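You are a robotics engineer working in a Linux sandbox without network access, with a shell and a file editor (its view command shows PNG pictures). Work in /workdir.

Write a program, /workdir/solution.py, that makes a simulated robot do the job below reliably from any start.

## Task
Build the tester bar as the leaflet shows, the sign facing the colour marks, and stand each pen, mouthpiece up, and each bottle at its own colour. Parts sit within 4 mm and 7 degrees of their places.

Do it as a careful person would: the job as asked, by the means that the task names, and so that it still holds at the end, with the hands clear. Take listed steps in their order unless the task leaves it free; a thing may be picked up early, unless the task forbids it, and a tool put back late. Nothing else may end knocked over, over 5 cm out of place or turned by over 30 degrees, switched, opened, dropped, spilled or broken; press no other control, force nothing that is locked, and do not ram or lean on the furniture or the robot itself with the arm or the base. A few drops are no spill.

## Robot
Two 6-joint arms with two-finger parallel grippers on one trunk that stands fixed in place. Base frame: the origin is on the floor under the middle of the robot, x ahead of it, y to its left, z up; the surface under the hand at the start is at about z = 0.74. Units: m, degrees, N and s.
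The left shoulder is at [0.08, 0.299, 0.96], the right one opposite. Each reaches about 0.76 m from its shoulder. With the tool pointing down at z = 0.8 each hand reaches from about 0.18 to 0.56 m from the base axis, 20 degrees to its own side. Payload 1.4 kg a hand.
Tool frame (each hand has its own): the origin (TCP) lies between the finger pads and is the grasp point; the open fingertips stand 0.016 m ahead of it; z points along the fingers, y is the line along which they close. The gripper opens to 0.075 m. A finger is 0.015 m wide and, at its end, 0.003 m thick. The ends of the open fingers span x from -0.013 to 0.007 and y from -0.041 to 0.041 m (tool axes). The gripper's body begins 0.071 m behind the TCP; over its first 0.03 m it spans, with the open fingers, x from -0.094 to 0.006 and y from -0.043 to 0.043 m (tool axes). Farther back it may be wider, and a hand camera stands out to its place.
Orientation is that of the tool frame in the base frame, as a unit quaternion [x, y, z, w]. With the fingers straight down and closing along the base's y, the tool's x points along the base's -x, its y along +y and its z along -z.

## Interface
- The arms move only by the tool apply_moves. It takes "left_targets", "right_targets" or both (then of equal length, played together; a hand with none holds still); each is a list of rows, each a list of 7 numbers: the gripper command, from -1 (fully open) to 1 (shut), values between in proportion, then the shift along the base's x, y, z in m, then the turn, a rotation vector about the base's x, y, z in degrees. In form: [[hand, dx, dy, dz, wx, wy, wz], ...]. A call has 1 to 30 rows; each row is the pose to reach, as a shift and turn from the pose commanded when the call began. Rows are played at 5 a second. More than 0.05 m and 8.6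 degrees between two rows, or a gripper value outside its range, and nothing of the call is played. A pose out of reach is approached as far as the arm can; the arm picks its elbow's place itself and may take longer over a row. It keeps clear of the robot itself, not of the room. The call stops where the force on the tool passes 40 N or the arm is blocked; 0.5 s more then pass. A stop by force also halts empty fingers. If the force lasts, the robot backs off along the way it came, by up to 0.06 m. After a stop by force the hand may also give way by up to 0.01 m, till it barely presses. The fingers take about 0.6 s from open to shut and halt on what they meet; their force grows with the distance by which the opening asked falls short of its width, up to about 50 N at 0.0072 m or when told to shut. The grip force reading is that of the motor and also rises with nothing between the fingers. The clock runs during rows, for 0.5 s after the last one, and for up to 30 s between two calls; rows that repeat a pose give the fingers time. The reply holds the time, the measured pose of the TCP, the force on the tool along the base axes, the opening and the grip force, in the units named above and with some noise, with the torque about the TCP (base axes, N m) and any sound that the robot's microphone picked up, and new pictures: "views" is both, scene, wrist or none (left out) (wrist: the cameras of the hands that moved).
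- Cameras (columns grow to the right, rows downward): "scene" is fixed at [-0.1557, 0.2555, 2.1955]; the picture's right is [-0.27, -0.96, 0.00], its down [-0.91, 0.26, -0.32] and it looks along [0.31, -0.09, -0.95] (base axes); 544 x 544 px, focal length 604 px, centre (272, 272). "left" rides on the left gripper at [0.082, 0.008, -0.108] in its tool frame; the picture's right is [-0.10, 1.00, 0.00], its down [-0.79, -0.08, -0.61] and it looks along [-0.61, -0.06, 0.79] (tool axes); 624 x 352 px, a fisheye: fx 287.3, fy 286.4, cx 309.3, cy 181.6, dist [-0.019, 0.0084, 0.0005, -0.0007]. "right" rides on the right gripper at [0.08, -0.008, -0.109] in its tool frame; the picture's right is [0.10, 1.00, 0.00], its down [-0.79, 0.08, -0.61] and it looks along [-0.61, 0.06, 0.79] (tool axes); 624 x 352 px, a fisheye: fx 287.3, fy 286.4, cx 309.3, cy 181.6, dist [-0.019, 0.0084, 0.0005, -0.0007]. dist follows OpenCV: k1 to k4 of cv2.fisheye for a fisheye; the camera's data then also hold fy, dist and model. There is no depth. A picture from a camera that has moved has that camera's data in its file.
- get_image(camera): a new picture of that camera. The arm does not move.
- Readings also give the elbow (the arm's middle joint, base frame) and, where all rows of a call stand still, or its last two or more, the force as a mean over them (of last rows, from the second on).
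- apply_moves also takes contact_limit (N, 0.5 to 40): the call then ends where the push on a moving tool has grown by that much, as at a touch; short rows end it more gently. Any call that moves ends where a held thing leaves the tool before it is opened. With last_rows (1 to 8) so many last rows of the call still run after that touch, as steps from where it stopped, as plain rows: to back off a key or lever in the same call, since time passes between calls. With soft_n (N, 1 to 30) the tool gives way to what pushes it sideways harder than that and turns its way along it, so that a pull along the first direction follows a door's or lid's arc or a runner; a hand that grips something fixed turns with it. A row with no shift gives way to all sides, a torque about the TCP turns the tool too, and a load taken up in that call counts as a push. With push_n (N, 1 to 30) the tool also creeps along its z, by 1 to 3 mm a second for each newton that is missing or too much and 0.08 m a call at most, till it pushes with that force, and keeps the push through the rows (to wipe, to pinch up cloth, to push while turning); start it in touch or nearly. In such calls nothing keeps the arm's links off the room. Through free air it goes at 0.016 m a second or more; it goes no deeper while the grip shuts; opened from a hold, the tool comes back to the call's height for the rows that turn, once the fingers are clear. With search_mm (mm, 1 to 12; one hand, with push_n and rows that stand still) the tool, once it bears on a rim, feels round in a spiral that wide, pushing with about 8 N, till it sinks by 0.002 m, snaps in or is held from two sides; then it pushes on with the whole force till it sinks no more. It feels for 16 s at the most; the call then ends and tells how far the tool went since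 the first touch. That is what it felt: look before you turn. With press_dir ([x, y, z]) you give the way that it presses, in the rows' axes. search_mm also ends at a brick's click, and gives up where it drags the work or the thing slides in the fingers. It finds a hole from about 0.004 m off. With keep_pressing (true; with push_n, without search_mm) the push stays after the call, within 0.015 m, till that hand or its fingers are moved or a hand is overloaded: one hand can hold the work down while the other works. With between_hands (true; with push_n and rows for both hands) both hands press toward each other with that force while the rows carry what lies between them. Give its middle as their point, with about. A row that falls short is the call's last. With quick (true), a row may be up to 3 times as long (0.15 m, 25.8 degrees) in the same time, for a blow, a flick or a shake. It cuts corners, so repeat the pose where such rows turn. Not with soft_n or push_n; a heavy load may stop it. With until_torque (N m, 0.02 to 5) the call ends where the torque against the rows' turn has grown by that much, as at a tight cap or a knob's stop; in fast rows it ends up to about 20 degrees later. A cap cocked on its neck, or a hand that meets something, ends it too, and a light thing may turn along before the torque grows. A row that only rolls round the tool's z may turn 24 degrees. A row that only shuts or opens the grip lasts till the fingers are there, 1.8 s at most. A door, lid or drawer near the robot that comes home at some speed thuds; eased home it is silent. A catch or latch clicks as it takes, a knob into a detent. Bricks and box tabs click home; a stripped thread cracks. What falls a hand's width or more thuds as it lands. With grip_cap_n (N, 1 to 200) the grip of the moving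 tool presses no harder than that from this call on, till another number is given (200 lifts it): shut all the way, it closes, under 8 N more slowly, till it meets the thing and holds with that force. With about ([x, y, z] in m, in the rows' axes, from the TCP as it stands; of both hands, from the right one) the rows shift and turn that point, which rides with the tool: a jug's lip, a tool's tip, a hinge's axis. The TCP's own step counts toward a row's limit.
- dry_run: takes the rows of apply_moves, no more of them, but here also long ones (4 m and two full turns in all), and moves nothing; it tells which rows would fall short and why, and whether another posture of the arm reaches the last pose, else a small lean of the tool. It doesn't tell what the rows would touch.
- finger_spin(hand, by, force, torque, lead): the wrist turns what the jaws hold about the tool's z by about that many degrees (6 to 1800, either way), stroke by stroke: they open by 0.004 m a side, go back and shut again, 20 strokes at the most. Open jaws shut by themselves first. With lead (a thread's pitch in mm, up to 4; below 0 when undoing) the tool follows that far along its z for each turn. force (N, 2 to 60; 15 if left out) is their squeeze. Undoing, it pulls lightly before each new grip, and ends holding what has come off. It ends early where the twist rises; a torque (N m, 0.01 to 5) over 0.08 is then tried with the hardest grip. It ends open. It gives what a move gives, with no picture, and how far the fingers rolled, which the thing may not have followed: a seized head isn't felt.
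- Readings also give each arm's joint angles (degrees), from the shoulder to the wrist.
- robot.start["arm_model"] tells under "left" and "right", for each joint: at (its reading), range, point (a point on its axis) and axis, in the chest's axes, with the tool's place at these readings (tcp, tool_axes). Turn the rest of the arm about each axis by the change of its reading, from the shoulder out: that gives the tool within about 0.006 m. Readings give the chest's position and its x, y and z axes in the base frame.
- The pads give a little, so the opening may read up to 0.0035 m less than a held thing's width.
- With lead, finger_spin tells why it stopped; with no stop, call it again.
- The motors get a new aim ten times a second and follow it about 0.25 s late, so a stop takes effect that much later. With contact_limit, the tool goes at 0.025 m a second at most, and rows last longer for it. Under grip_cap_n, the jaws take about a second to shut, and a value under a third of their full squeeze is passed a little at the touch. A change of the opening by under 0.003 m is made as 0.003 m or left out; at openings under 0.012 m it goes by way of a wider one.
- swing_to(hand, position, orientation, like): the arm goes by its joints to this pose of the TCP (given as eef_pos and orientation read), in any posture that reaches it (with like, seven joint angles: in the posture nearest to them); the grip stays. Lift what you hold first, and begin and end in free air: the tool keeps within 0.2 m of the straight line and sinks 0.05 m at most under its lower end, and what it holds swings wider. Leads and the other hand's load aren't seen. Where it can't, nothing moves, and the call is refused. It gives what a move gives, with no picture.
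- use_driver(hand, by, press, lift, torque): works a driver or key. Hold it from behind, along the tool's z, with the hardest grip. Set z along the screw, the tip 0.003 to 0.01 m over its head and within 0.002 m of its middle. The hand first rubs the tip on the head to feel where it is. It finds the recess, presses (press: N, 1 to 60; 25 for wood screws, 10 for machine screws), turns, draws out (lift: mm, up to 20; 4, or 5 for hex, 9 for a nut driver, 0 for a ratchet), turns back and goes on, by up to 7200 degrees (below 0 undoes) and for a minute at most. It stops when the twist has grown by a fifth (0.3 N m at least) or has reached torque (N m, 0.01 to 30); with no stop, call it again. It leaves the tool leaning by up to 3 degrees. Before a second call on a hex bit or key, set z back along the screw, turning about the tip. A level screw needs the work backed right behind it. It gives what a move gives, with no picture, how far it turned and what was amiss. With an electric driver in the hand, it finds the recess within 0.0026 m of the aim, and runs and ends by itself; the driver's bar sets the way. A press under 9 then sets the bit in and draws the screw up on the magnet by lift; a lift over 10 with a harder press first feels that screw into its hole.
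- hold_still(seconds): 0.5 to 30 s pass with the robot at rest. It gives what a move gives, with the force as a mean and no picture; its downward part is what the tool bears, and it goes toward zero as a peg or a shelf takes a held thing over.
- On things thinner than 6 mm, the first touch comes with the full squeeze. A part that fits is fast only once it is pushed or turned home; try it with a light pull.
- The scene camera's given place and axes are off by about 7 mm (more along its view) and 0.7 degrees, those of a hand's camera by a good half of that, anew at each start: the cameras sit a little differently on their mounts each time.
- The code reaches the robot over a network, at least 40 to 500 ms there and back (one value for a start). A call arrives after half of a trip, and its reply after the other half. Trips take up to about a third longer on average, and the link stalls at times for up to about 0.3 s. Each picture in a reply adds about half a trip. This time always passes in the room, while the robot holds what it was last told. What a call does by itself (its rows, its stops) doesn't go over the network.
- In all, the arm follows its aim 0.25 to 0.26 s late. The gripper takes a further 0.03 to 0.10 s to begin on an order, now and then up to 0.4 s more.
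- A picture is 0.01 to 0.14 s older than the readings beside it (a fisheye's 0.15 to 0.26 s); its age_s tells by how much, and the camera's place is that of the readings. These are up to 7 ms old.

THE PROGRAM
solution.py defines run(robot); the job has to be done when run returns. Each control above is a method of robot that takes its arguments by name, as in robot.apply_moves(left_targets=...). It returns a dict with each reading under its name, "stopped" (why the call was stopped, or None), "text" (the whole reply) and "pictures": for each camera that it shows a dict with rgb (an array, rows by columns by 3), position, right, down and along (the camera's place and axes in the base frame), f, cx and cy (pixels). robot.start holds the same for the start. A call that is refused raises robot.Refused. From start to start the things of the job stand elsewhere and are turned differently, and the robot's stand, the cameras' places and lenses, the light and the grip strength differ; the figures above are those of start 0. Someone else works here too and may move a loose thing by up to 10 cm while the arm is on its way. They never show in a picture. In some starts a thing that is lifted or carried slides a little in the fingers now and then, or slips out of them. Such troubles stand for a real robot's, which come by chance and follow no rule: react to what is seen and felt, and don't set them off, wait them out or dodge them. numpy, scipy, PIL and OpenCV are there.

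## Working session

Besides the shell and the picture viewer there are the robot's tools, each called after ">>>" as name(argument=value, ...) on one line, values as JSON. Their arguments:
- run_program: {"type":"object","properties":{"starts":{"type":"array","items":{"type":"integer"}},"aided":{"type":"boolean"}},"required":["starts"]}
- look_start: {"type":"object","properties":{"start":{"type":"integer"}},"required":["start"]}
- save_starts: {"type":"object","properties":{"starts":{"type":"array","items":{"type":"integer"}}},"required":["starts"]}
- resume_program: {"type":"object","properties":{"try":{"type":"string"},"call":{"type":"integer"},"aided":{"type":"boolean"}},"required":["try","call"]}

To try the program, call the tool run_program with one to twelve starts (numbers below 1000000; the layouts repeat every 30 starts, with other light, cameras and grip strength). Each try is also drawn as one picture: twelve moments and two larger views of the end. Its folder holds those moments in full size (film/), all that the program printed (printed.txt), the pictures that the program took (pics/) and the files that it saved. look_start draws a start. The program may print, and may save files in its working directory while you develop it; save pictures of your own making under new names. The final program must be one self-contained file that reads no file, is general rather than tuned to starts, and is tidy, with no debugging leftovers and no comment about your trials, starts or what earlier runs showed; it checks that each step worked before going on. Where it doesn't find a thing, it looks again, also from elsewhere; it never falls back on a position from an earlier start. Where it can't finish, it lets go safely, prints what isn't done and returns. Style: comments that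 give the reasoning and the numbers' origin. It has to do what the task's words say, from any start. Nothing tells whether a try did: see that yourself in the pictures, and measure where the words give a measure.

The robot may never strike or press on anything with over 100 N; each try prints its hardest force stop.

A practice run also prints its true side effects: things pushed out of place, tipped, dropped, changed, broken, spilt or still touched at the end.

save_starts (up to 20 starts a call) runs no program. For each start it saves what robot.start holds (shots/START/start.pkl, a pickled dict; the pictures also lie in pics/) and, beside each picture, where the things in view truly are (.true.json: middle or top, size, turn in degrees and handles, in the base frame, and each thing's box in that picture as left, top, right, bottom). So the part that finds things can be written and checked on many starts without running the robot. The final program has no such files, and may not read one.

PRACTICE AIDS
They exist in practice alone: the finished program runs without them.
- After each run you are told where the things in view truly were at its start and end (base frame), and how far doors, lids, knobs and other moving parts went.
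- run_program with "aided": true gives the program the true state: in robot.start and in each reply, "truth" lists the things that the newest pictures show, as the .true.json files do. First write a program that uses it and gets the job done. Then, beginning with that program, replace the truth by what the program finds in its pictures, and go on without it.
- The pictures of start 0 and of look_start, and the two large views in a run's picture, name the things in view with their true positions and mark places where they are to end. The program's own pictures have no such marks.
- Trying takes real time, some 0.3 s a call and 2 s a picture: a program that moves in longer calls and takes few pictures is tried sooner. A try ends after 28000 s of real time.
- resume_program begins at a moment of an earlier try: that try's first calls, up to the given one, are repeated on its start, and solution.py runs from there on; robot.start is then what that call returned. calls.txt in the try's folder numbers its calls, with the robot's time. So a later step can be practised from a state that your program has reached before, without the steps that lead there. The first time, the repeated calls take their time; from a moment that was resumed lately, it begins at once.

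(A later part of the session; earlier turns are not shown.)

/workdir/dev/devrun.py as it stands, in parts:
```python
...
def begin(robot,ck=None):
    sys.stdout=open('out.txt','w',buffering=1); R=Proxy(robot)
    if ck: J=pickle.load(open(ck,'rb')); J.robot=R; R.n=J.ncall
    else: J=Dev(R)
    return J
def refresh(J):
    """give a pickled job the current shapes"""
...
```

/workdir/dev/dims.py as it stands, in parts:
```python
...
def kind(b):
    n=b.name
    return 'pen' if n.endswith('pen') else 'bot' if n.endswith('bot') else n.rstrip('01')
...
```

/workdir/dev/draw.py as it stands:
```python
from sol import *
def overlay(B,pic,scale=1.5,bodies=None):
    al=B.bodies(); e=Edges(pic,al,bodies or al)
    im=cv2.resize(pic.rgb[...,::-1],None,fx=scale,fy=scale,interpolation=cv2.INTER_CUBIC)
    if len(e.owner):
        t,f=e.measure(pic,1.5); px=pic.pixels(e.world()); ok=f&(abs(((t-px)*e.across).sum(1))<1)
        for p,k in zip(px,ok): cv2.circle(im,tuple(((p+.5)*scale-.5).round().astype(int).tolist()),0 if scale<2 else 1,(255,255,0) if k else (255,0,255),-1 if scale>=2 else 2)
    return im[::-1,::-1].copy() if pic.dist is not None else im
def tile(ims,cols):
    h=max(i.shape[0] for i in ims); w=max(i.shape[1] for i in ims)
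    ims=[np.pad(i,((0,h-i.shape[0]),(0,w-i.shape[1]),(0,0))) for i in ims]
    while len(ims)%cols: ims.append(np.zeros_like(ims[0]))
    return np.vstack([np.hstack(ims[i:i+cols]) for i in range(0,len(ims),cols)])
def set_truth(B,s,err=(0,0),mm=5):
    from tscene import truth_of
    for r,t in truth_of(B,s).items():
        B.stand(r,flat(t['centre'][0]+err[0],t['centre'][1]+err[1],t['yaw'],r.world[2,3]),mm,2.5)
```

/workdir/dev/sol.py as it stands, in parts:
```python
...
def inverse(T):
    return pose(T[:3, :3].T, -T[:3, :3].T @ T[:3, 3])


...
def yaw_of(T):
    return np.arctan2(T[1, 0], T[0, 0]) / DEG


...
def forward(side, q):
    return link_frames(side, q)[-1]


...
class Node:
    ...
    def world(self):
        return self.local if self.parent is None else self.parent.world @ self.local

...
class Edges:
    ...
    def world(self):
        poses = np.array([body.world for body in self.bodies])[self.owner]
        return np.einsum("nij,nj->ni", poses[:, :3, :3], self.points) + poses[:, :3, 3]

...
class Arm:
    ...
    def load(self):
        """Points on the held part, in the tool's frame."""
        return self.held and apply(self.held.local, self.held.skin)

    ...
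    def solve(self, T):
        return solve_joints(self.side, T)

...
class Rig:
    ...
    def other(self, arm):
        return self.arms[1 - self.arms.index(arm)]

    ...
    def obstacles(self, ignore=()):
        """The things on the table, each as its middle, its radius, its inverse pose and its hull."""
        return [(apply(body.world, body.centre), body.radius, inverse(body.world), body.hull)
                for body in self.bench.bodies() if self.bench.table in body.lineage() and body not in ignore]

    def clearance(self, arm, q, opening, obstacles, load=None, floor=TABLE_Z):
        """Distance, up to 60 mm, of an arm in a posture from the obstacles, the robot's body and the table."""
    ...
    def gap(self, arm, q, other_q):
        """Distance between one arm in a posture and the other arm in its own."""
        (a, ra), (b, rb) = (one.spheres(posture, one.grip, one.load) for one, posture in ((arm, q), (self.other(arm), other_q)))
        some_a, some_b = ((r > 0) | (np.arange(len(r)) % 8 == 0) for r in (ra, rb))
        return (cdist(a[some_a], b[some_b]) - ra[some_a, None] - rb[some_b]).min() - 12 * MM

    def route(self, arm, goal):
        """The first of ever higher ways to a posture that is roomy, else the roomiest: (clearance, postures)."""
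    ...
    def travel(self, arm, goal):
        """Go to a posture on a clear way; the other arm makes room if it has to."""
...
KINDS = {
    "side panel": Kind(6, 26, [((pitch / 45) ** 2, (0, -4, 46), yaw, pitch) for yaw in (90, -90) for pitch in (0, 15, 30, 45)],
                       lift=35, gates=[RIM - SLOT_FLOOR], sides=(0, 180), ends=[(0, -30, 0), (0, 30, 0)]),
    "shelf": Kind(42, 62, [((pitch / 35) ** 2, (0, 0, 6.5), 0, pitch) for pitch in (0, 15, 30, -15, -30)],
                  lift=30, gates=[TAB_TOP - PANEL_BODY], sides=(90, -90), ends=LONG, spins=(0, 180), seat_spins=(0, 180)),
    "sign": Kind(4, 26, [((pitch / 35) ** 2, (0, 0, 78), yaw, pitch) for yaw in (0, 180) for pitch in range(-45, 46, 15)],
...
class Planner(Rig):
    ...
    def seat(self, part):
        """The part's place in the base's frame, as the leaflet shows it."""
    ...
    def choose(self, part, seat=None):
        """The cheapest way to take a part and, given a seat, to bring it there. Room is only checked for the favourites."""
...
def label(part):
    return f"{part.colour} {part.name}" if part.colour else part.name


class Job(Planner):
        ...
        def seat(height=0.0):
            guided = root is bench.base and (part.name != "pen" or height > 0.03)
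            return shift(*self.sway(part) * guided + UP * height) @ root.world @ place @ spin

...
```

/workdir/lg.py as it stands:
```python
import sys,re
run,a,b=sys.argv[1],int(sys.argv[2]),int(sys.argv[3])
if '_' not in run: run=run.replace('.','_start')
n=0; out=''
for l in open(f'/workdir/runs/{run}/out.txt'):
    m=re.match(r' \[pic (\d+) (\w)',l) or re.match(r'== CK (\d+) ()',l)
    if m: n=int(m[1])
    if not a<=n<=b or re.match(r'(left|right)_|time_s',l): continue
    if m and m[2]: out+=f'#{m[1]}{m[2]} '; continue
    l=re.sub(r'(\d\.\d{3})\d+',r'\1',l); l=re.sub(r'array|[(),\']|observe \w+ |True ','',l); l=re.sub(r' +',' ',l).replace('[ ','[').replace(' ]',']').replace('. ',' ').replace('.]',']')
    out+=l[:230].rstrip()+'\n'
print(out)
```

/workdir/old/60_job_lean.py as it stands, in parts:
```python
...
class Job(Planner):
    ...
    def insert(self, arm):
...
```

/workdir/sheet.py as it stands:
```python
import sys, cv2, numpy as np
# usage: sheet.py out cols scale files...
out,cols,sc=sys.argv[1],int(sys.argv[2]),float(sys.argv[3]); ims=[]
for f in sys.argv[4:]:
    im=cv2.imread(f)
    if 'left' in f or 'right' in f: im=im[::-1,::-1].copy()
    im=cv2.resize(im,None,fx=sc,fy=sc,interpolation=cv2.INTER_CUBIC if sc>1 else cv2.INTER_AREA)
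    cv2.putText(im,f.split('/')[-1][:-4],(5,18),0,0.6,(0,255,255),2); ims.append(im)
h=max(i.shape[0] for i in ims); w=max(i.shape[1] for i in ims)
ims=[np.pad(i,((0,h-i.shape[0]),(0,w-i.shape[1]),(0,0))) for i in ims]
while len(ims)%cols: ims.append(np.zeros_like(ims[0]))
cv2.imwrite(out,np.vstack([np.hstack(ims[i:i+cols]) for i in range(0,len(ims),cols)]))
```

View /workdir/runs/016_start3/film.png

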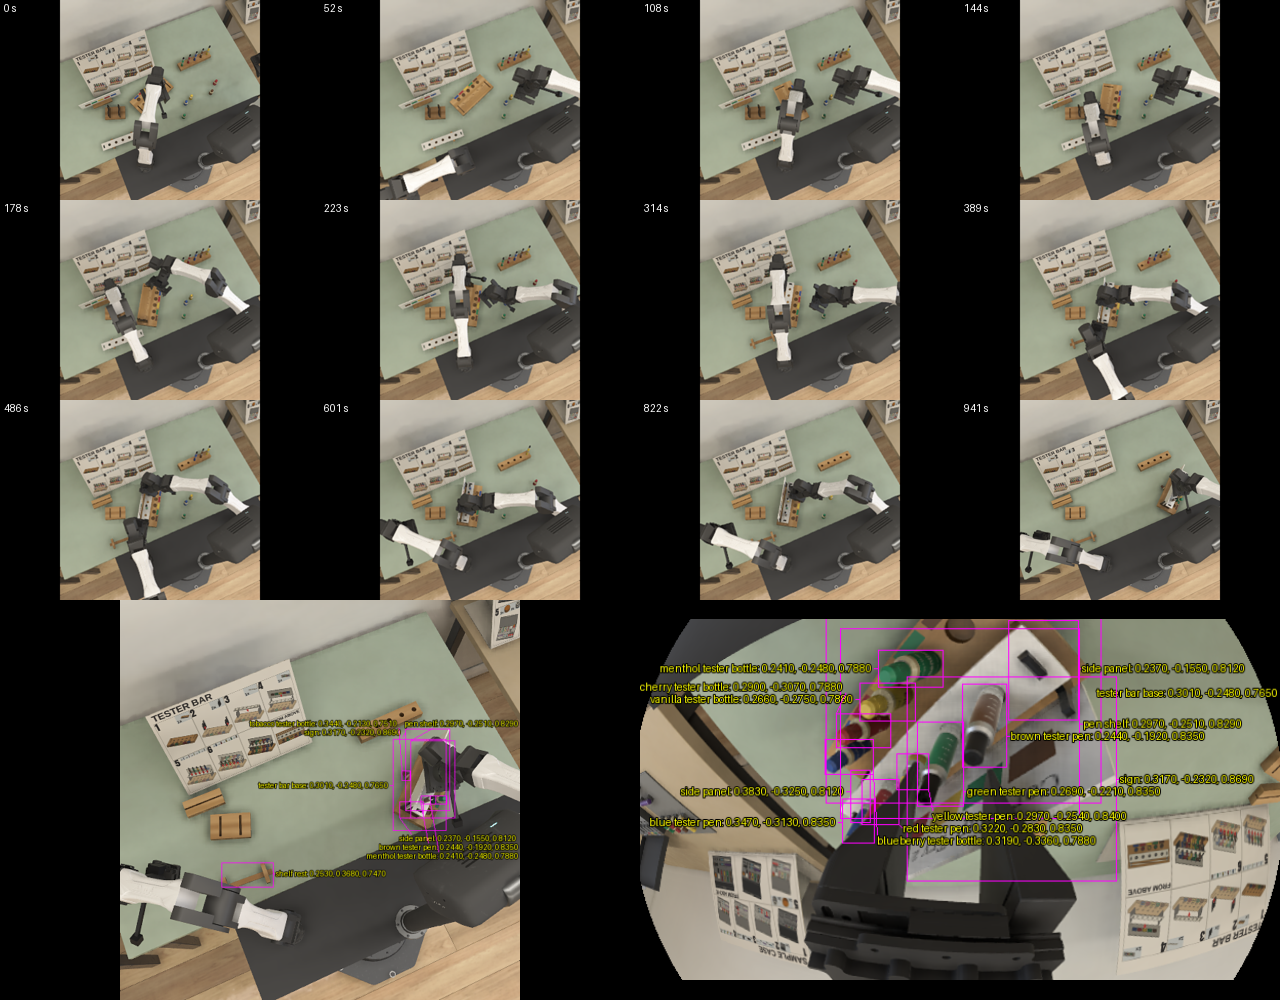

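```bash
cd /workdir && cat > dev/troute.py <<'E'
import sys; sys.path.insert(0,'/workdir/dev')
from devrun import *
J=pickle.load(open(sys.argv[1],'rb')); refresh(J); B=J.bench
part=[p for p in J.parts if p not in J.done][0]; plan=J.choose(part,B.base.world@J.seat(part)); arm=plan.arm; kind=KINDS[part.name]
print(label(part),plan.cost,plan[2:],part.world[:3,3],'base',B.base.world[:3,3],yaw_of(B.base.world))
goal=arm.solve(part.world@kind.pick_poses[plan.grasp,plan.pick][0]); arm.grip=kind.opening
spare,way=J.route(arm,goal); print('spare',spare,len(way)); obs=J.obstacles()
w=[arm.joints.angles,*way]
for a,b in zip(w,w[1:]):
    print('seg',a.round(),b.round())
    for q in np.linspace(a,b,8):
        T=inverse(B.base.world)@forward(arm.side,q); print((T[:3,3]*1000).round(),T[:3,2].round(2),round(J.clearance(arm,q,arm.grip,obs)*1000,1))
E
OMP_NUM_THREADS=1 python3 dev/troute.py runs/016_start3/ck_530.pkl; grep -n "" runs/016_start3/calls.txt | sed -n 527,536p;  python3 sheet.py /tmp/a.png 2 0.7 runs/016_start3/o529.jpg runs/016_start3/o530.jpg runs/016_start3/o532.jpg runs/016_start3/o534.jpg
```

```text
brown bottle 2.656219346044182 (1, 5, 0) [ 0.3064 -0.2377  0.7385] base [0.3627 0.1021 0.7612] -30.54652219287334
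spare 0.0028585548005978347 3
seg [ 57.  37. 103.  11.  90.   0.] [57. 28. 95. 28. 90.  0.]
[-42. -40.  30.] [ 0.02  0.49 -0.87] 2.0
[-42. -39.  42.] [ 0.02  0.49 -0.87] 4.9
[-42. -38.  55.] [ 0.02  0.49 -0.87] 6.2
[-42. -37.  67.] [ 0.02  0.49 -0.87] 8.0
[-42. -37.  80.] [ 0.02  0.49 -0.87] 12.2
[-42. -38.  93.] [ 0.02  0.49 -0.87] 23.7
[-43. -39. 105.] [ 0.02  0.49 -0.87] 27.0
[-43. -40. 118.] [ 0.02  0.49 -0.87] 31.3
seg [57. 28. 95. 28. 90.  0.] [ -9. -17. 145.  35.  53. -64.]
[-43. -40. 118.] [ 0.02  0.49 -0.87] 31.3
[ 18. -81. 125.] [ 0.01  0.47 -0.88] 47.3
[  66. -130.  130.] [-0.01  0.47 -0.88] 60.0
[ 101. -181.  133.] [-0.03  0.48 -0.88] 60.0
[ 122. -232.  132.] [-0.04  0.5  -0.86] 60.0
[ 131. -280.  130.] [-0.04  0.54 -0.84] 60.0
[ 131. -322.  125.] [-0.03  0.59 -0.81] 60.0
[ 123. -357.  119.] [ 0.    0.65 -0.76] 34.5
seg [ -9. -17. 145.  35.  53. -64.] [ -9.  -5. 155.  13.  53. -64.]
[ 123. -357.  119.] [ 0.    0.65 -0.76] 34.5
[ 125. -356.  109.] [ 0.    0.65 -0.76] 36.1
[ 126. -356.   99.] [ 0.    0.65 -0.76] 37.1
[ 127. -356.   90.] [ 0.    0.65 -0.76] 37.6
[ 127. -356.   80.] [ 0.    0.65 -0.76] 28.6
[ 126. -356.   71.] [ 0.    0.65 -0.76] 24.9
[ 125. -356.   62.] [ 0.    0.65 -0.76] 20.3
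[ 124. -357.   53.] [ 0.    0.65 -0.76] 20.1
527:527 908.6 s apply_moves
528:528 911.4 s apply_moves
529:529 911.5 s get_image
530:530 912.5 s get_image
531:531 919.2 s apply_moves
532:532 919.3 s get_image
533:533 922.7 s apply_moves
534:534 922.8 s get_image
535:535 929.1 s apply_moves
536:536 929.3 s get_image
```

View /tmp/a.png

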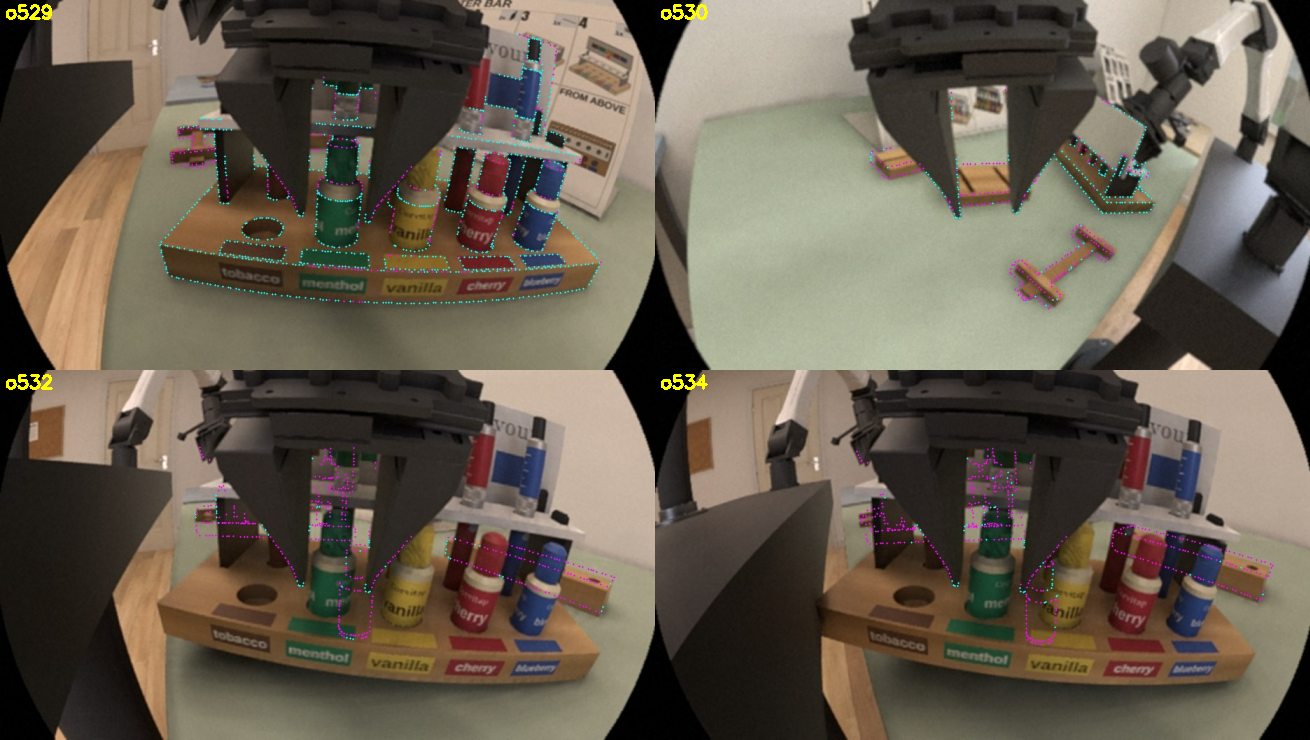

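```bash
cd /workdir && python3 - <<'E'
import cv2,numpy as np,glob
ims=[]
for n in (507,521,526,530):
    a=cv2.imread(f'/workdir/runs/016_start3/o{n}.jpg'); ims.append(cv2.resize(a[60:340,540:820],None,fx=2.6,fy=2.6,interpolation=cv2.INTER_CUBIC))
im=np.vstack([np.hstack(ims[:2]),np.hstack(ims[2:])]); im=(255*(im/255)**0.6).astype('u1'); cv2.imwrite('/tmp/a.png',im)
E
grep -n "" runs/016_start3/calls.txt | sed -n 516,529p | tr '\n' ' '
```

```text
516:516 890.0 s apply_moves 517:517 890.1 s get_image 518:518 891.6 s get_image 519:519 894.2 s apply_moves 520:520 894.3 s get_image 521:521 895.9 s get_image 522:522 897.9 s apply_moves 523:523 899.6 s apply_moves 524:524 900.6 s apply_moves 525:525 900.7 s get_image 526:526 902.2 s get_image 527:527 908.6 s apply_moves 528:528 911.4 s apply_moves 529:529 911.5 s get_image 
```

View /tmp/a.png

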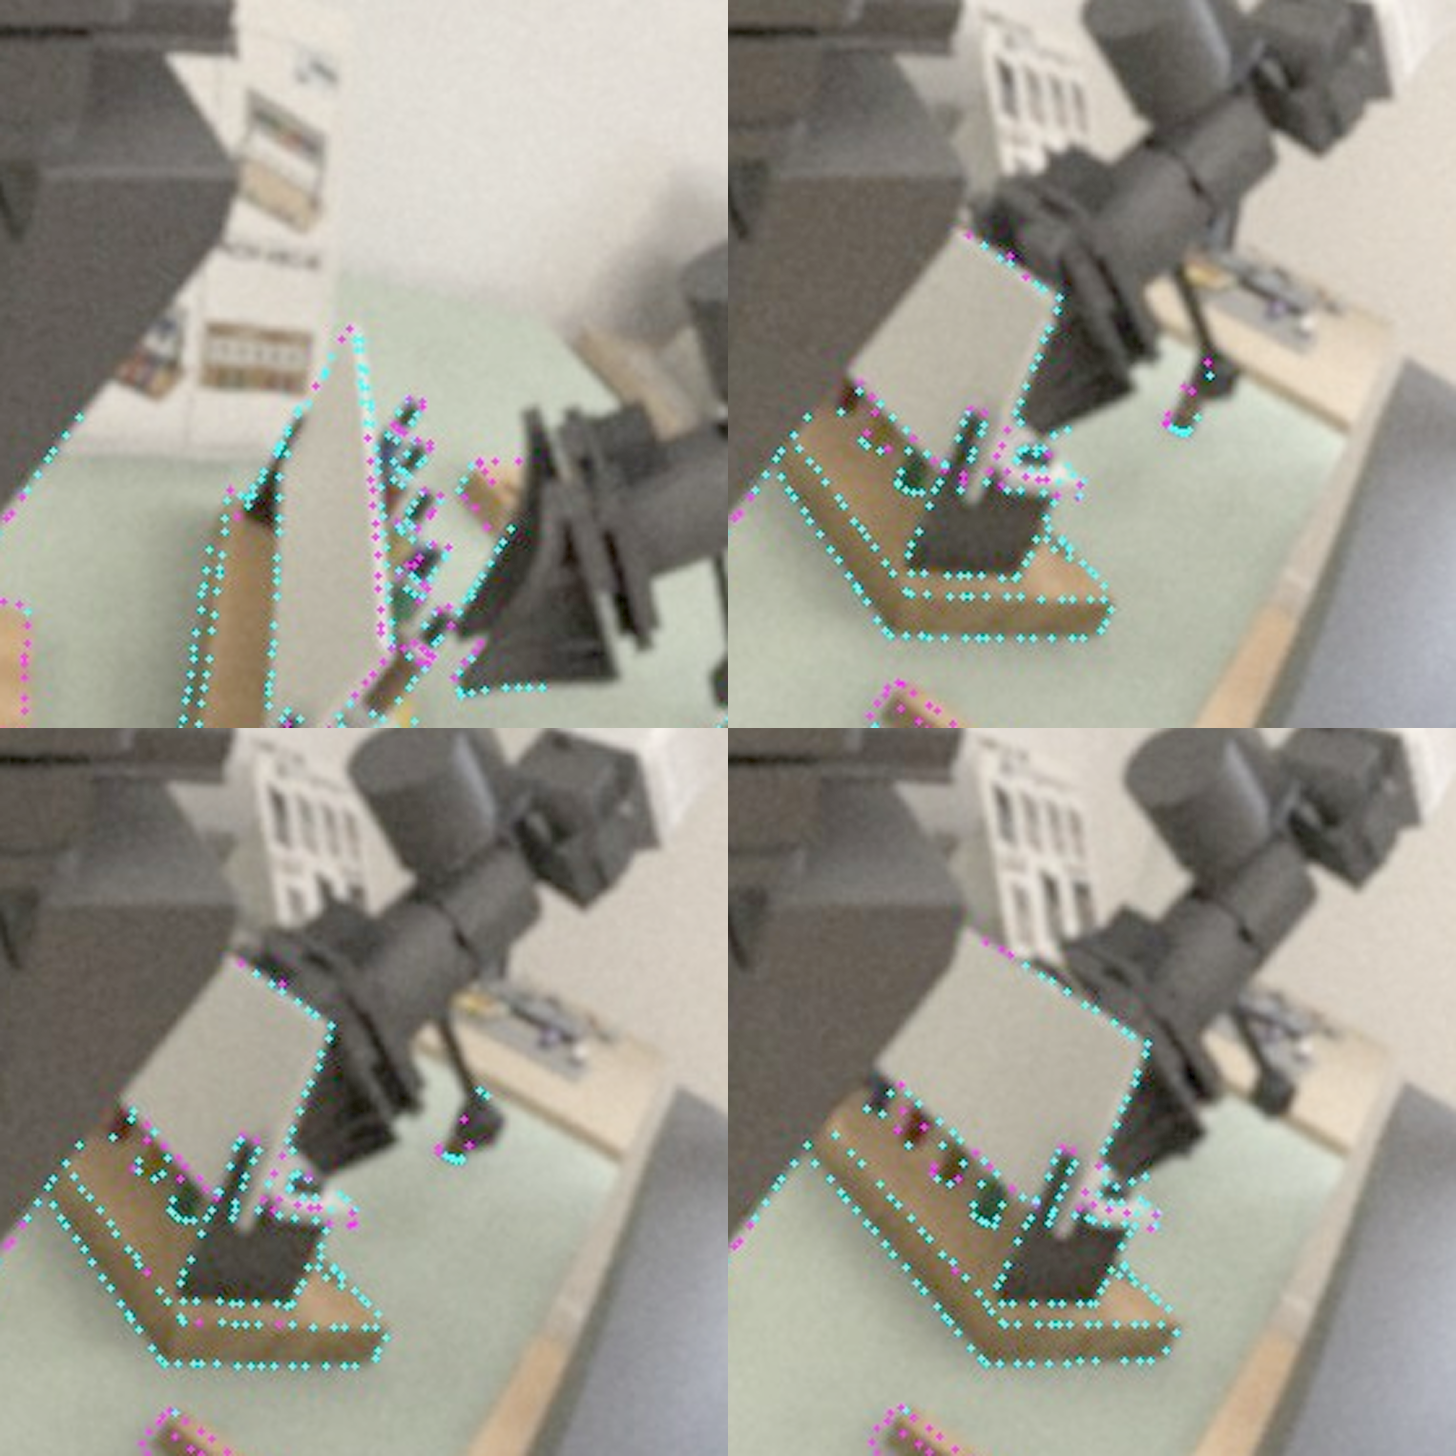

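```bash
cd /workdir && python3 lg.py 016.8 15 125 | cut -c1-150; python3 lg.py 016.7 96 160 | cut -c1-150
```

```text
#15r [blue 240 red 386 yellow 737 green 263 brown 232]
== CK 15 next side panel cpu 33
slide 5 [0.4 0.15] -36 0
#18r approach 0.99 0.003 0.861
#20r approach 0.95 0.004 0.795
base width 0.061 0.075
#27r == CK 27 next side panel cpu 47
plan side panel 0.126 left 0 0 0
#29l approach 0.95 0.006 0.881
#48l approach 0.85 0.008 1.021
width 0.0
the fingers missed the side panel
== CK 80 next side panel cpu 49
plan side panel 0.363 left 1 0 0
#82l approach 0.84 0.001 0.127
#106l approach False 0.0 0.001 0.127
a pose is out of reach
== CK 108 next side panel cpu 51
plan side panel 0.827 left 0 0 0
#111l approach False 0.0 0.0 1.707e-06
a pose is out of reach
== CK 113 next side panel cpu 53
plan side panel 1.036 left 2 0 0
#116l approach False 0.0 0.0 1.707e-06
#119l #121l the panel block has moved
== CK 123 next side panel cpu 56
plan side panel 1.064 left 1 0 0

#96r placed 0.230 [0.7 0.7 1.3] [-0.1 -0.9] -0.8 T [0 -7 6] 14
== CK 96 next shelf cpu 69
plan shelf 0.063 left 0 1 0
#98l approach 0.96 0.005 0.588
#100l approach 0.94 0.006 0.781
width 0.041
#109l 0.93 0.76 [3.1 0.2 37.5] [-0.8 -0] 0.5 T [3 -1 38] 2
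#110r 0.37 0.96 [3.2 0.2 37.5] [-0.8 -0] 0.5 T [3 -1 38] 2
#117l 0.9 0.76 [8.5 0.4 25.9] [-4.9 -0.6] -0.4 T [8 -1 27] 6
#118r 0.44 0.88 [6.3 -4.6 25.8] [-5 -0.6] -0.1 T [8 -1 27] 6
#125l 0.85 0.79 [4.8 -0.9 25.1] [-5.1 0.2] -1.0 T [5 -2 26] 5
#132l 0.88 0.79 [-6.3 -1.2 17.1] [-9.1 0.4] -0.8 T [-6 -1 17] 9
the shelf or the base has moved
== CK 135 next shelf cpu 76
plan shelf 0.004 left 0 0 0
#138l 0.85 0.88 [-4.1 1.3 18.5] [-9 -0.2] 0.5 T [-4 1 19] 9
#139r 0.75 0.88 [-4 0.5 17.7] [-8.7 -1.4] 0.5 T [-4 1 19] 9
#146l 0.85 0.84 [-2.3 -1.7 19.8] [-7.2 -0.2] -0.3 T [-2 -1 20] 7
#147r 0.81 0.87 [-2.8 -2.1 19.6] [-7.4 -0.7] -0.2 T [-2 -1 20] 7
a pose is out of reach
== CK 150 next shelf cpu 79
plan shelf 0.004 left 0 0 0
#153l 0.85 0.81 [-6.2 -1.4 18.8] [-8.2 -0.8] -0.3 T [-6 -1 18] 8
#154r 0.79 0.87 [-5.7 -1.7 18] [-8.2 -0.9] -0.4 T [-6 -1 18] 8
a pose is out of reach
== CK 157 next shelf cpu 81
plan shelf 0.004 left 0 0 0
```

```bash
cd /workdir && python3 lg.py 016.7 66 96 | cut -c1-150; sed -n 28,50p runs/016_start8/calls.txt | tr '\n' ' '; python3 sheet.py /tmp/a.png 3 0.55 runs/016_start8/o029.jpg runs/016_start8/o048.jpg runs/016_start8/o082.jpg runs/016_start8/o106.jpg runs/016_start7/o095.jpg runs/016_start7/o096.jpg
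```

```text
#66l approach 0.84 0.000 0.286
#68l approach 0.86 0.000 0.567
width 0.005
#75l 0.79 0.93 [2.6 3.3 38.9] [-0.3 -0.4] -0.1 T [3 5 41] 0
#76r 0.89 0.88 [2 3.4 40.2] [-0.2 -0.5] 0.0 T [3 5 41] 0
#78l 0.7 0.92 [0.7 1.2 18.4] [-0.3 -0.3] 0.1 T [0 3 20] 1
#79r 0.69 0.83 [0.7 1.3 19.9] [-0.3 -0.1] 0.2 T [0 3 20] 1
#81l 0.83 0.92 [-0.5 -1.2 11] [-0 2.5] 0.2 T [0 2 18] 1
#84l 0.77 0.94 [-0.2 -0.8 18.3] [0.4 0.8] -0.0 T [0 1 25] 2
 gate 14 [[1.9 1.8 -1.2] [2.1 1.7 -1.8]]
 gate 14 [[0.2 2.0 -8.2] [0.5 1.7 -8.7]]
 gate 14 [[0.2 2.0 -8.2] [0.5 1.7 -8.7]]
 push [[0.6 0.6 5.6] [0.7 0.5 5.8]]
 push [[0.4 0.8 5.0] [0.5 0.8 5.3]]
 push [[0.6 0.9 4.8] [0.7 0.8 5.2]]
#91l 0.91 0.95 [-0.1 0.3 6] [-0.3 0.3] -0.2 T [-1 1 13] 3
#92r 0.93 0.81 [-0.4 2.4 10.2] [-0.4 -2.9] -0.2 T [-1 1 13] 3
 gate 15 [[1.3 2.1 -6.3] [1.4 2.0 -3.3]]
#95l placed 0.655 [0.7 0.7 1.2] [-0.1 -0.9] -0.8 T [0 -7 6] 14
#96r placed 0.230 [0.7 0.7 1.3] [-0.1 -0.9] -0.8 T [0 -7 6] 14
== CK 96 next shelf cpu 69
plan shelf 0.063 left 0 1 0

28 101.8 s apply_moves 29 102.1 s get_image 30 104.1 s apply_moves 31 105.1 s apply_moves 32 109.2 s apply_moves 33 111.8 s apply_moves 34 112.8 s apply_moves 35 115.9 s apply_moves 36 117.9 s apply_moves 37 119.0 s apply_moves 38 120.6 s apply_moves 39 121.8 s apply_moves 40 122.8 s apply_moves 41 124.3 s apply_moves 42 125.5 s apply_moves 43 126.6 s apply_moves 44 128.1 s apply_moves 45 129.3 s apply_moves 46 130.3 s apply_moves 47 131.5 s apply_moves 48 131.9 s get_image 49 133.8 s apply_moves 50 134.8 s apply_moves 
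```

View /tmp/a.png

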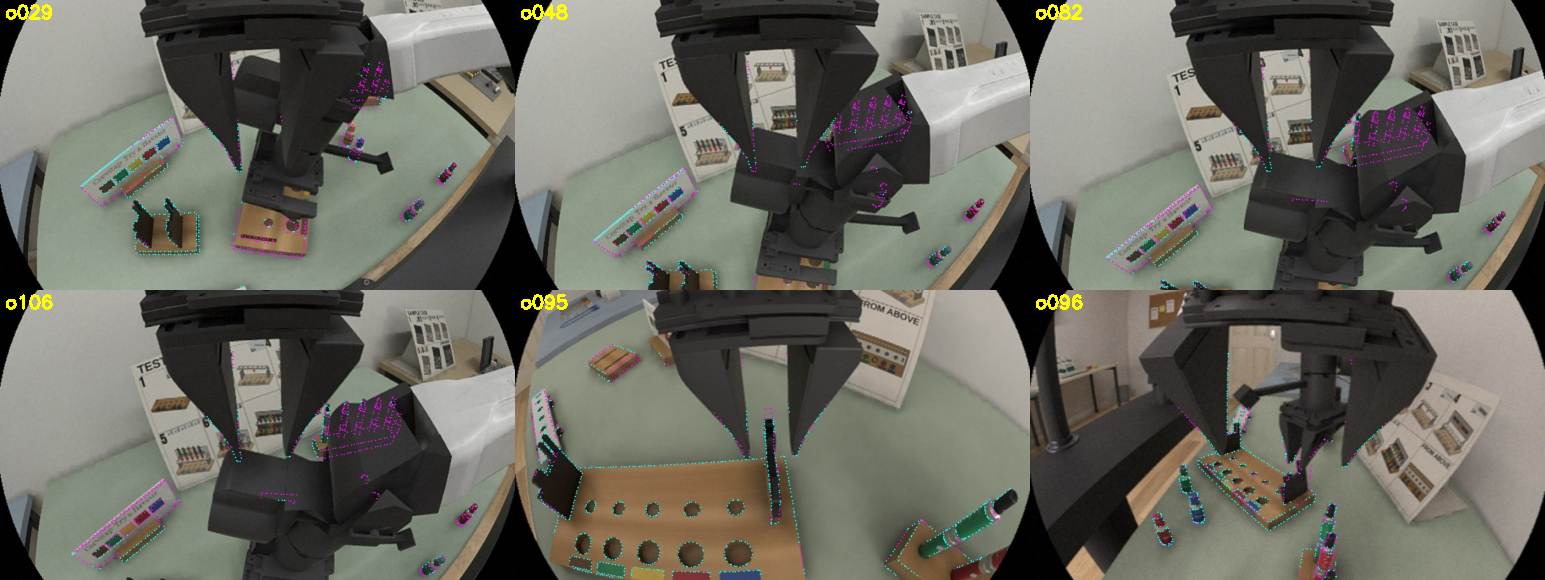

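```bash
cd /workdir && python3 lg.py 016.5 103 190 | cut -c1-130 | awk 'NR<45'; grep -rhi "short" runs/0*/out.txt runs/0*/printed.txt 2>/dev/null | cut -c1-330 | sort | uniq | head -8; grep -h "stopped:" runs/016_start*/out.txt | cut -c1-500
```

```text
#103r placed 0.829 [0.3 0.5 0.2] [0 -0.7] 0.0 T [0 1 0] 0
== CK 103 next sign cpu 58
plan sign 3.202 left 1 2 0
#106l approach 0.8 0.000 1.730
#108l approach 0.73 2.123e-05 1.944
width 0.003
#119l 0.75 0.81 [4.5 2.6 56.7] [-0.9 -1.2] 0.5 T [-6 2 59] 1
#120r 0.6 0.82 [-6 2.3 58.2] [0.4 -1.1] 0.3 T [-6 2 58] 1
#123l 0.72 0.81 [-0.8 0.6 37.8] [0 -0.3] 0.3 T [-1 1 38] 0
#124r 0.55 0.82 [-1.5 0.1 38] [0 -0.4] 0.2 T [-1 0 38] 0
 gate 34 [[1.2 -0.5 -4.4] [1.4 -0.6 -4.9]]
 gate 34 [[1.2 -0.5 -4.4] [1.4 -0.6 -4.9]]
 gate 34 [[1.2 -0.5 -4.4] [1.4 -0.6 -4.9]]
#132l 1.0 0.83 [0.3 4.7 24.7] [-0.4 -1.7] -0.1 T [0 4 26] 1
#133r 0.56 0.8 [-0.5 4.8 25.6] [-0.2 -1.7] -0.2 T [0 4 26] 1
#140l 0.96 0.83 [0.2 8.8 25.2] [-0.1 -2.7] -0.1 T [0 8 26] 2
 STOP time_s: 334.6
the left arm stopped: stopped in row 3 left hand: the force on the tool passed its limit at 40 N the readings are from after the s
== CK 149 next sign cpu 68
plan sign 0.535 left 1 0 0
#152l 0.5 0.7 [2.2 8.2 24.8] [0.7 5.3] -1.0 T [2 3 25] 5
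#153r 0.48 0.83 [-0.6 -4.4 24.9] [0.6 5.2] -0.2 T [3 3 25] 5
#160l 0.76 0.85 [4.2 1 16.9] [0.6 3.4] -5.0 T [2 0 16] 4
#161r 0.59 0.84 [2.9 -2.5 17.4] [0.7 3.1] -2.1 T [1 1 16] 4
#168l 0.69 0.77 [3 4.5 29.2] [0.5 1.6] -3.0 T [0 1 29] 2
#174l 0.63 0.76 [-3 -5 36.1] [-0.1 0.1] 1.6 T [-4 -5 37] 1
 gate 34 [[-0.4 -0.3 -3.9] [1.3 -0.6 -3.7]]
 gate 34 [[-0.4 -0.3 -3.9] [1.3 -0.6 -3.7]]
 gate 34 [[-0.4 -0.3 -3.9] [1.3 -0.6 -3.7]]
#178l 0.67 0.74 [-1.7 0.5 11] [-0.2 0.4] -0.0 T [-3 1 12] 1
#179r 0.53 0.84 [-2.5 0.2 11.2] [-0.3 0.3] 0.1 T [-3 1 12] 1
#182l 0.69 0.76 [-2.2 0.5 10.8] [-0.1 0.3] 0.1 T [-3 1 12] 1
 gate 8 [[0.8 0.1 -1.7] [0.8 0.1 -2.2]]
 gate 8 [[-0.5 -1.7 -6.9] [-0.7 -1.6 -4.6]]
 gate 8 [[-0.5 -1.7 -6.9] [-0.7 -1.6 -4.6]]
 push [[-0.4 -1.5 0.2] [-0.7 -1.4 2.3]]
 push [[0.0 -1.2 -1.3] [-0.6 -1.0 0.6]]
#188l 0.69 0.7 [-1 0.4 0.9] [-0.3 0.3] -0.0 T [-1 1 2] 1
#189r 0.62 0.85 [-0.3 0.4 1.4] [-0.8 0.2] 0.1 T [-1 1 2] 1
 gate 8 [[-0.2 -1.1 -8.8] [0.1 -1.2 -5.5]]

0.78 -0.1 right hand would fall short: row 17, 18, 19, 20, 21, 22, 23, 24, 25 (row 17: the arm would meet the robot's body; short by 0.011 m and 0.0 degrees; no clear posture reaches the last pose from here) ['stopped', 'right hand would fall short', 'pictures']
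0.78 0.05 right hand would fall short: row 17, 18, 19, 20, 21, 22, 23, 24, 25 (row 17: the arm would meet the robot's body; short by 0.011 m and 0.0 degrees; no clear posture reaches the last pose from here) ['stopped', 'right hand would fall short', 'pictures']
0.86 -0.1 right hand would fall short: row 17, 18, 19, 20, 21, 22, 23, 24, 25 (row 17: the arm would meet the robot's body; short by 0.011 m and 0.0 degrees; no clear posture reaches the last pose from here) 
0.86 0.05 right hand would fall short: row 17, 18, 19, 20, 21, 22, 23, 24, 25 (row 17: the arm would meet the robot's body; short by 0.011 m and 0.0 degrees; no clear posture reaches the last pose from here) 
0.92 0.05 right hand would fall short: row 1 (row 1: joint 4 at its end (1 is at the shoulder); short by 0.007 m and 0.0 degrees; no clear posture reaches the last pose from here; it does with the tool turned by [-15.0, 0.0, 0.0] degrees about the base axes) 
1.0 0.05 right hand would fall short: row 1, 2, 3, 4, 5, 6, 7, 8, 9, 10, 11, 12, 13 (row 1: joint 4 at its end (1 is at the shoulder); short by 0.106 m and 0.0 degrees; no clear posture reaches the last pose from here; it does with the tool turned by [0.0, 15.0, 0.0] degrees about the base axes) 
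57 right [0.3   0.026 0.813] err [-0.1  2.   8.7] [0.4 0.  0.3] None [ 56.7  21.4 121.6   5.2 104.6  30.5] [0.9, -0.3, 2.5] 0.0204 ["right hand out of reach, approached as far as the arm can: row 3 (row 3: the arm would meet the robot's body; short by 0.003 m and 0.0 degrees)"]
58 right [0.299 0.024 0.806] err [ 0.2  4.  16.1] [0.7 0.  0.5] None [ 56.7  21.4 121.6   5.2 104.6  30.5] [0.2, 0.2, 1.5] 0.0204 ["right hand out of reach, approached as far as the arm can: row 1 (row 1: the arm would meet the robot's body; short by 0.008 m and 0.0 degrees)"]
the left arm stopped: stopped in row 6 (left hand): the held thing left the tool; the commanded pose is now the measured one
the left arm stopped: stopped in row 3 (left hand): the force on the tool passed its limit at 40 N (the readings are from after the stop); the commanded pose is now the measured one
```

```bash
cd /workdir && python3 lg.py 016.2 128 150 | cut -c1-130; python3 lg.py 016.2 347 410 | cut -c1-130 | awk '!/gate/ || NR%3==0'; python3 lg.py 016.11 343 385 | cut -c1-130| awk '!/gate/ || NR%3==0';
```

```text
#128r placed 0.932 [-0 -0.1 -0.2] [0 0.1] -0.2 T [0 0 0] 0
== CK 128 next sign cpu 79
plan sign 5.504 left 12 8 0
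#130l approach 0.96 0.002 2.267
#133l approach 0.89 0.005 2.793
a pose is out of reach
== CK 135 next sign cpu 79
plan sign 6.431 left 1 8 0
#138l approach 0.73 0.001 1.075
#140l approach 0.71 0.001 1.315
 STOP time_s: 337.1
the left arm stopped: stopped in row 6 left hand: the held thing left the tool; the commanded pose is now the measured one
== CK 148 next sign cpu 82
plan sign 6.288 left 2 8 0
#150l approach 0.72 0.001 1.070

#347r placed 0.703 [0 -1.6 0.3] [-0.1 1.4] 0.0 T [0 1 0] 0
== CK 347 next brown pen cpu 138
plan brown pen 3.456 left 8 29 0
#351l approach 0.88 0.000 0.309
#354l approach 0.87 0.001 0.538
width 0.012
#363l 0.85 0.79 [-1 -2.8 87.1] [-0.5 1.5] 0.3 T [-1 1 87] 1
#364r 0.81 0.82 [-0.8 0.6 86.9] [-0.6 0.3] 0.2 T [-1 2 86] 1
#371l 0.81 0.82 [-1.4 0.6 65.4] [0.6 0.1] 0.1 T [0 2 65] 1
#372r 0.76 0.81 [-1.5 1.6 65.2] [0.6 -0.2] -0.0 T [0 1 65] 1
#374l 0.82 0.84 [-0.2 -0.6 63] [0.3 0.2] -0.0 T [1 1 63] 1
 gate 60 [[-0.1 0.1 -4.8]]
#382l 0.81 0.87 [1.3 -1.2 9] [-0.1 0.4] -0.1 T [2 0 9] 1
#383r 0.61 0.8 [1.4 -8.6 9.3] [-0.1 5.8] -0.1 T [2 0 9] 1
#389l 0.76 0.74 [0.5 2.3 8.8] [-0.2 -3.2] 0.5 T [0 1 10] 6
#395l 0.82 0.86 [-0.8 0.4 9.6] [-0.5 -0.1] -0.3 T [-2 2 10] 3
 gate 6 [[6.6 -0.4 -0.9]]
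#407l 0.78 0.88 [1.2 -1.4 8.1] [0.1 0] 0.1 T [2 0 9] 3
#408r 0.62 0.78 [1.4 -1.9 8.2] [0.1 -0.1] 0.2 T [2 0 8] 2
#410l 0.82 0.9 [-0.2 0 8.9] [0.3 -0.3] 0.2 T [0 1 9] 3
 gate 6 [[6.1 -0.7 -0.6]]

#343l placed 0.772 [-0.2 -0.1 0.2] [0.1 -0.5] 0.1 T [0 0 0] 0
== CK 343 next yellow pen cpu 151
plan yellow pen 1.243 right 3 1 0
#345r approach 0.88 0.000 0.254
#347r approach 0.9 0.000 0.322
width 0.012
#354r 0.87 0.73 [0.2 -6.5 81.2] [-0.1 1.4] -0.4 T [0 -4 81] 1
#355l 0.67 0.49 [0.2 -6.3 81] [-0.1 1.4] -0.4 T [0 -4 81] 1
#357r 0.83 0.73 [-1 -2.4 61.4] [-0.1 0.3] 0.3 T [-2 -1 62] 0
#358l 0.69 0.48 [-1 -2.3 61.4] [-0.1 0.3] 0.3 T [-2 -1 61] 0
 gate 60 [[1.2 2.5 -3.6]]
#366r 0.66 0.74 [-1.2 -1.6 7] [0 0.4] 0.0 T [-2 -1 8] 0
#367l 0.0 0.42 [-1.2 -1.6 7] [0 0.4] 0.0 T [-2 -1 8] 0
#372r 0.64 0.74 [-0.9 0.3 9.2] [-0 0.1] 0.1 T [-1 0 10] 1
 gate 6 [[-2.1 -0.9 -5.0]]
#376r 0.62 0.74 [-0.2 -0.6 2] [0.1 0.4] -0.0 T [0 0 3] 0
#377l 0.0 0.45 [-0.2 -0.6 2] [0.1 0.4] -0.0 T [0 0 3] 0
#380r placed 0.274 [-0.2 0.1 -0.1] [0 -0.2] 0.0 T [0 0 0] 0
#381l placed nan [-0.2 0.1 -0.1] [0 -0.2] 0.0 T [0 0 0] 0
the yellow pen does not sit in its place
== CK 383 next yellow pen cpu 180
plan yellow pen 2.391 right 5 0 0
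#385r approach 0.75 0.000 0.313
```

```bash
cd /workdir && cat > solution.py <<'E'
import sys; sys.path.insert(0,'/workdir/dev')
from devrun import *
def run(robot):
    J=begin(robot,'/workdir/runs/016_start8/ck_27.pkl')
    part=J.parts[0]; plan=J.choose(part,J.bench.base.world@J.seat(part)); arm=plan.arm; kind=KINDS[part.name]
    goal=arm.solve(part.world@kind.pick_poses[plan.grasp,plan.pick][0]); arm.grip=kind.opening
    spare,way=J.route(arm,goal); o=J.other(arm).joints.angles
    print(spare,arm.joints.angles,way,o)
    w=[arm.joints.angles,*way]
    for a,b in zip(w,w[1:]): print([round(J.gap(arm,q,o)*1000) for q in np.linspace(a,b,15)])
    J.travel(arm,goal); print(J.robot.last['text'], J.robot.last.keys())
    print(arm.joints.angles,J.gap(arm,arm.joints.angles,o))
E
```

```text
(no output)
```

>>> resume_program(try="016_start8", call=27, aided=true)

```text
start 8: the program ran to its end; ended at 101 s after 1 calls; force stops 0; side effects: none; picture: runs/017_start8/film.png
truly, at the start (base frame, m): tester bar base middle [0.464, 0.089, 0.751], turned -13.0 degrees; side panel middle [0.415, 0.401, 0.79], turned -108.0 degrees; side panel middle [0.396, 0.344, 0.79], turned -108.0 degrees; pen shelf middle [0.246, 0.401, 0.757], turned -92.0 degrees; sign middle [0.568, 0.4, 0.79], turned -67.0 degrees; brown tester pen middle [0.553, -0.207, 0.81], turned 72.0 degrees; tobacco tester bottle middle [0.539, -0.308, 0.771], turned -173.0 degrees; green tester pen middle [0.594, -0.078, 0.81], turned 72.0 degrees; menthol tester bottle middle [0.218, -0.06, 0.771], turned -10.0 degrees; yellow tester pen middle [0.539, -0.249, 0.81], turned 72.0 degrees; vanilla tester bottle middle [0.445, -0.066, 0.771], turned -28.0 degrees;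 red tester pen middle [0.581, -0.121, 0.81], turned 72.0 degrees; cherry tester bottle middle [0.227, -0.219, 0.771], turned -154.0 degrees; blue tester pen middle [0.567, -0.164, 0.81], turned 72.0 degrees; blueberry tester bottle middle [0.399, -0.051, 0.771], turned 133.0 degrees; shelf rest middle [0.246, 0.401, 0.747], turned -92.0 degrees
truly, at the end (base frame, m): tester bar base middle [0.407, 0.139, 0.751], turned -35.0 degrees; side panel middle [0.415, 0.401, 0.79], turned -108.0 degrees; side panel middle [0.396, 0.344, 0.79], turned -108.0 degrees; pen shelf middle [0.246, 0.401, 0.757], turned -92.0 degrees; sign middle [0.568, 0.4, 0.79], turned -67.0 degrees; brown tester pen middle [0.553, -0.207, 0.81], turned 72.0 degrees; tobacco tester bottle middle [0.539, -0.308, 0.771], turned -173.0 degrees; green tester pen middle [0.594, -0.078, 0.81], turned 72.0 degrees; menthol tester bottle middle [0.218, -0.06, 0.771], turned -10.0 degrees; yellow tester pen middle [0.539, -0.249, 0.81], turned 72.0 degrees; vanilla tester bottle middle [0.445, -0.066, 0.771], turned -28.0 degrees; red tester pen middle [0.581, -0.121, 0.81], turned 72.0 degrees; cherry tester bottle middle [0.227, -0.219, 0.771], turned -154.0 degrees; blue tester pen middle [0.567, -0.164, 0.81], turned 72.0 degrees; blueberry tester bottle middle [0.399, -0.051, 0.771], turned 133.0 degrees; panel block middle [0.405, 0.372, 0.749], turned -108.0 degrees
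```

```bash
cd /workdir && cut -c1-600 runs/017_start8/out.txt; grep -h "travel\|CK\|Error" runs/016_start2/out.txt | tail -3; python3 lg.py 016.2 160 300 | grep -i "plan\|CK"; python3 sheet.py /tmp/a.png 3 0.55 runs/016_start2/o389.jpg runs/016_start2/o395.jpg runs/016_start2/o408.jpg runs/016_start11/o376.jpg runs/016_start11/o377.jpg runs/016_start11/o380.jpg
```

```text
0.0024954153628518293 [19.3972 -3.2444 92.8289 85.6689 90.0065  0.1237] [array([19.3972, -3.2444, 92.8289, 84.    , 90.0065,  0.1237]), array([-12.681 ,  27.9097,  69.6773,  82.3677,  90.0236, -30.9208]), array([-12.681 ,  32.288 ,  93.8011,  53.8656,  90.0236, -30.9208])] [56.8598 59.8072 54.4949 49.5817 90.6989  1.7297]
[18, 18, 18, 18, 18, 17, 17, 17, 17, 17, 17, 17, 16, 16, 16]
[16, 20, 27, 30, 27, 28, 33, 40, 48, 57, 69, 82, 96, 110, 124]
[124, 122, 120, 119, 118, 117, 116, 116, 117, 117, 118, 119, 121, 123, 125]
time_s: 100.9
left_eef_pos: [0.2819, 0.2188, 1.0497]
left_orientation: [0.173, 0.982, -0.013, 0.074]
left_wrist_force: [-1.1, -0.2, -0.8]
left_wrist_torque: [0.0, 0.02, 0.05]
left_grip_width: 0.0257
left_gripper_force: 0.1
left_joint angles: [20.1, -4.0, 0.0, 91.5, 83.9, 90.0, 0.0]
left_elbow: [0.0621, 0.2991, 1.223]
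left hand out of reach, approached as far as the arm can: row 1 (row 1: the arm would meet the other arm; short by 0.007 m and 2.0 degrees)
right_eef_pos: [0.3465, 0.1452, 0.8108]
right_orientation: [-0.44, 0.884, 0.08, 0.14]
right_wrist_force: [0.2, 0.2, -2.8]
right_wrist_torque: [0.05, -0.03, 0.04]
right_grip_width: 0.0749
right_gripper_force: 0.0
right_joint angles: [57.0, 59.0, 0.0, 54.7, 47.8, 90.3, 4.1]
right_elbow: [0.1938, -0.0928, 1.0959]
left joints allow a turn about the tool's z of: [120.0, -120.0]
chest position: [0.0002, 0.0001, 0.96]
chest axes: [[1.0, 0.0, 0.0], [0.0, 1.0, 0.0], [0.0, 0.0, 1.0]] dict_keys(['stopped', 'text', 'time_s', 'left_eef_pos', 'left_orientation', 'left_wrist_force', 'left_wrist_torque', 'left_grip_width', 'left_gripper_force', 'left_joint angles', 'left_elbow', 'left hand out of reach, approached as far as the arm can', 'right_eef_pos', 'right_orientation', 'right_wrist_force', 'right_wrist_torque', 'right_grip_width', 'right_gripper_force', 'right_joint angles', 'right_elbow', "left joints allow a turn about the tool's z of", 'chest position', 'chest axes', 'truth', 'pictures'])
[19.4342 -3.2593 92.8227 85.5781 90.2804 -0.1694] 0.018362592790166717
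== CK 687 next brown pen cpu 259
== CK 689 next brown pen cpu 263
== CK 691 end cpu 266
== CK 226 next green pen cpu 97
plan green pen 1.579 left 6 0 0
== CK 277 next red pen cpu 107
plan red pen 1.989 left 7 29 0
```

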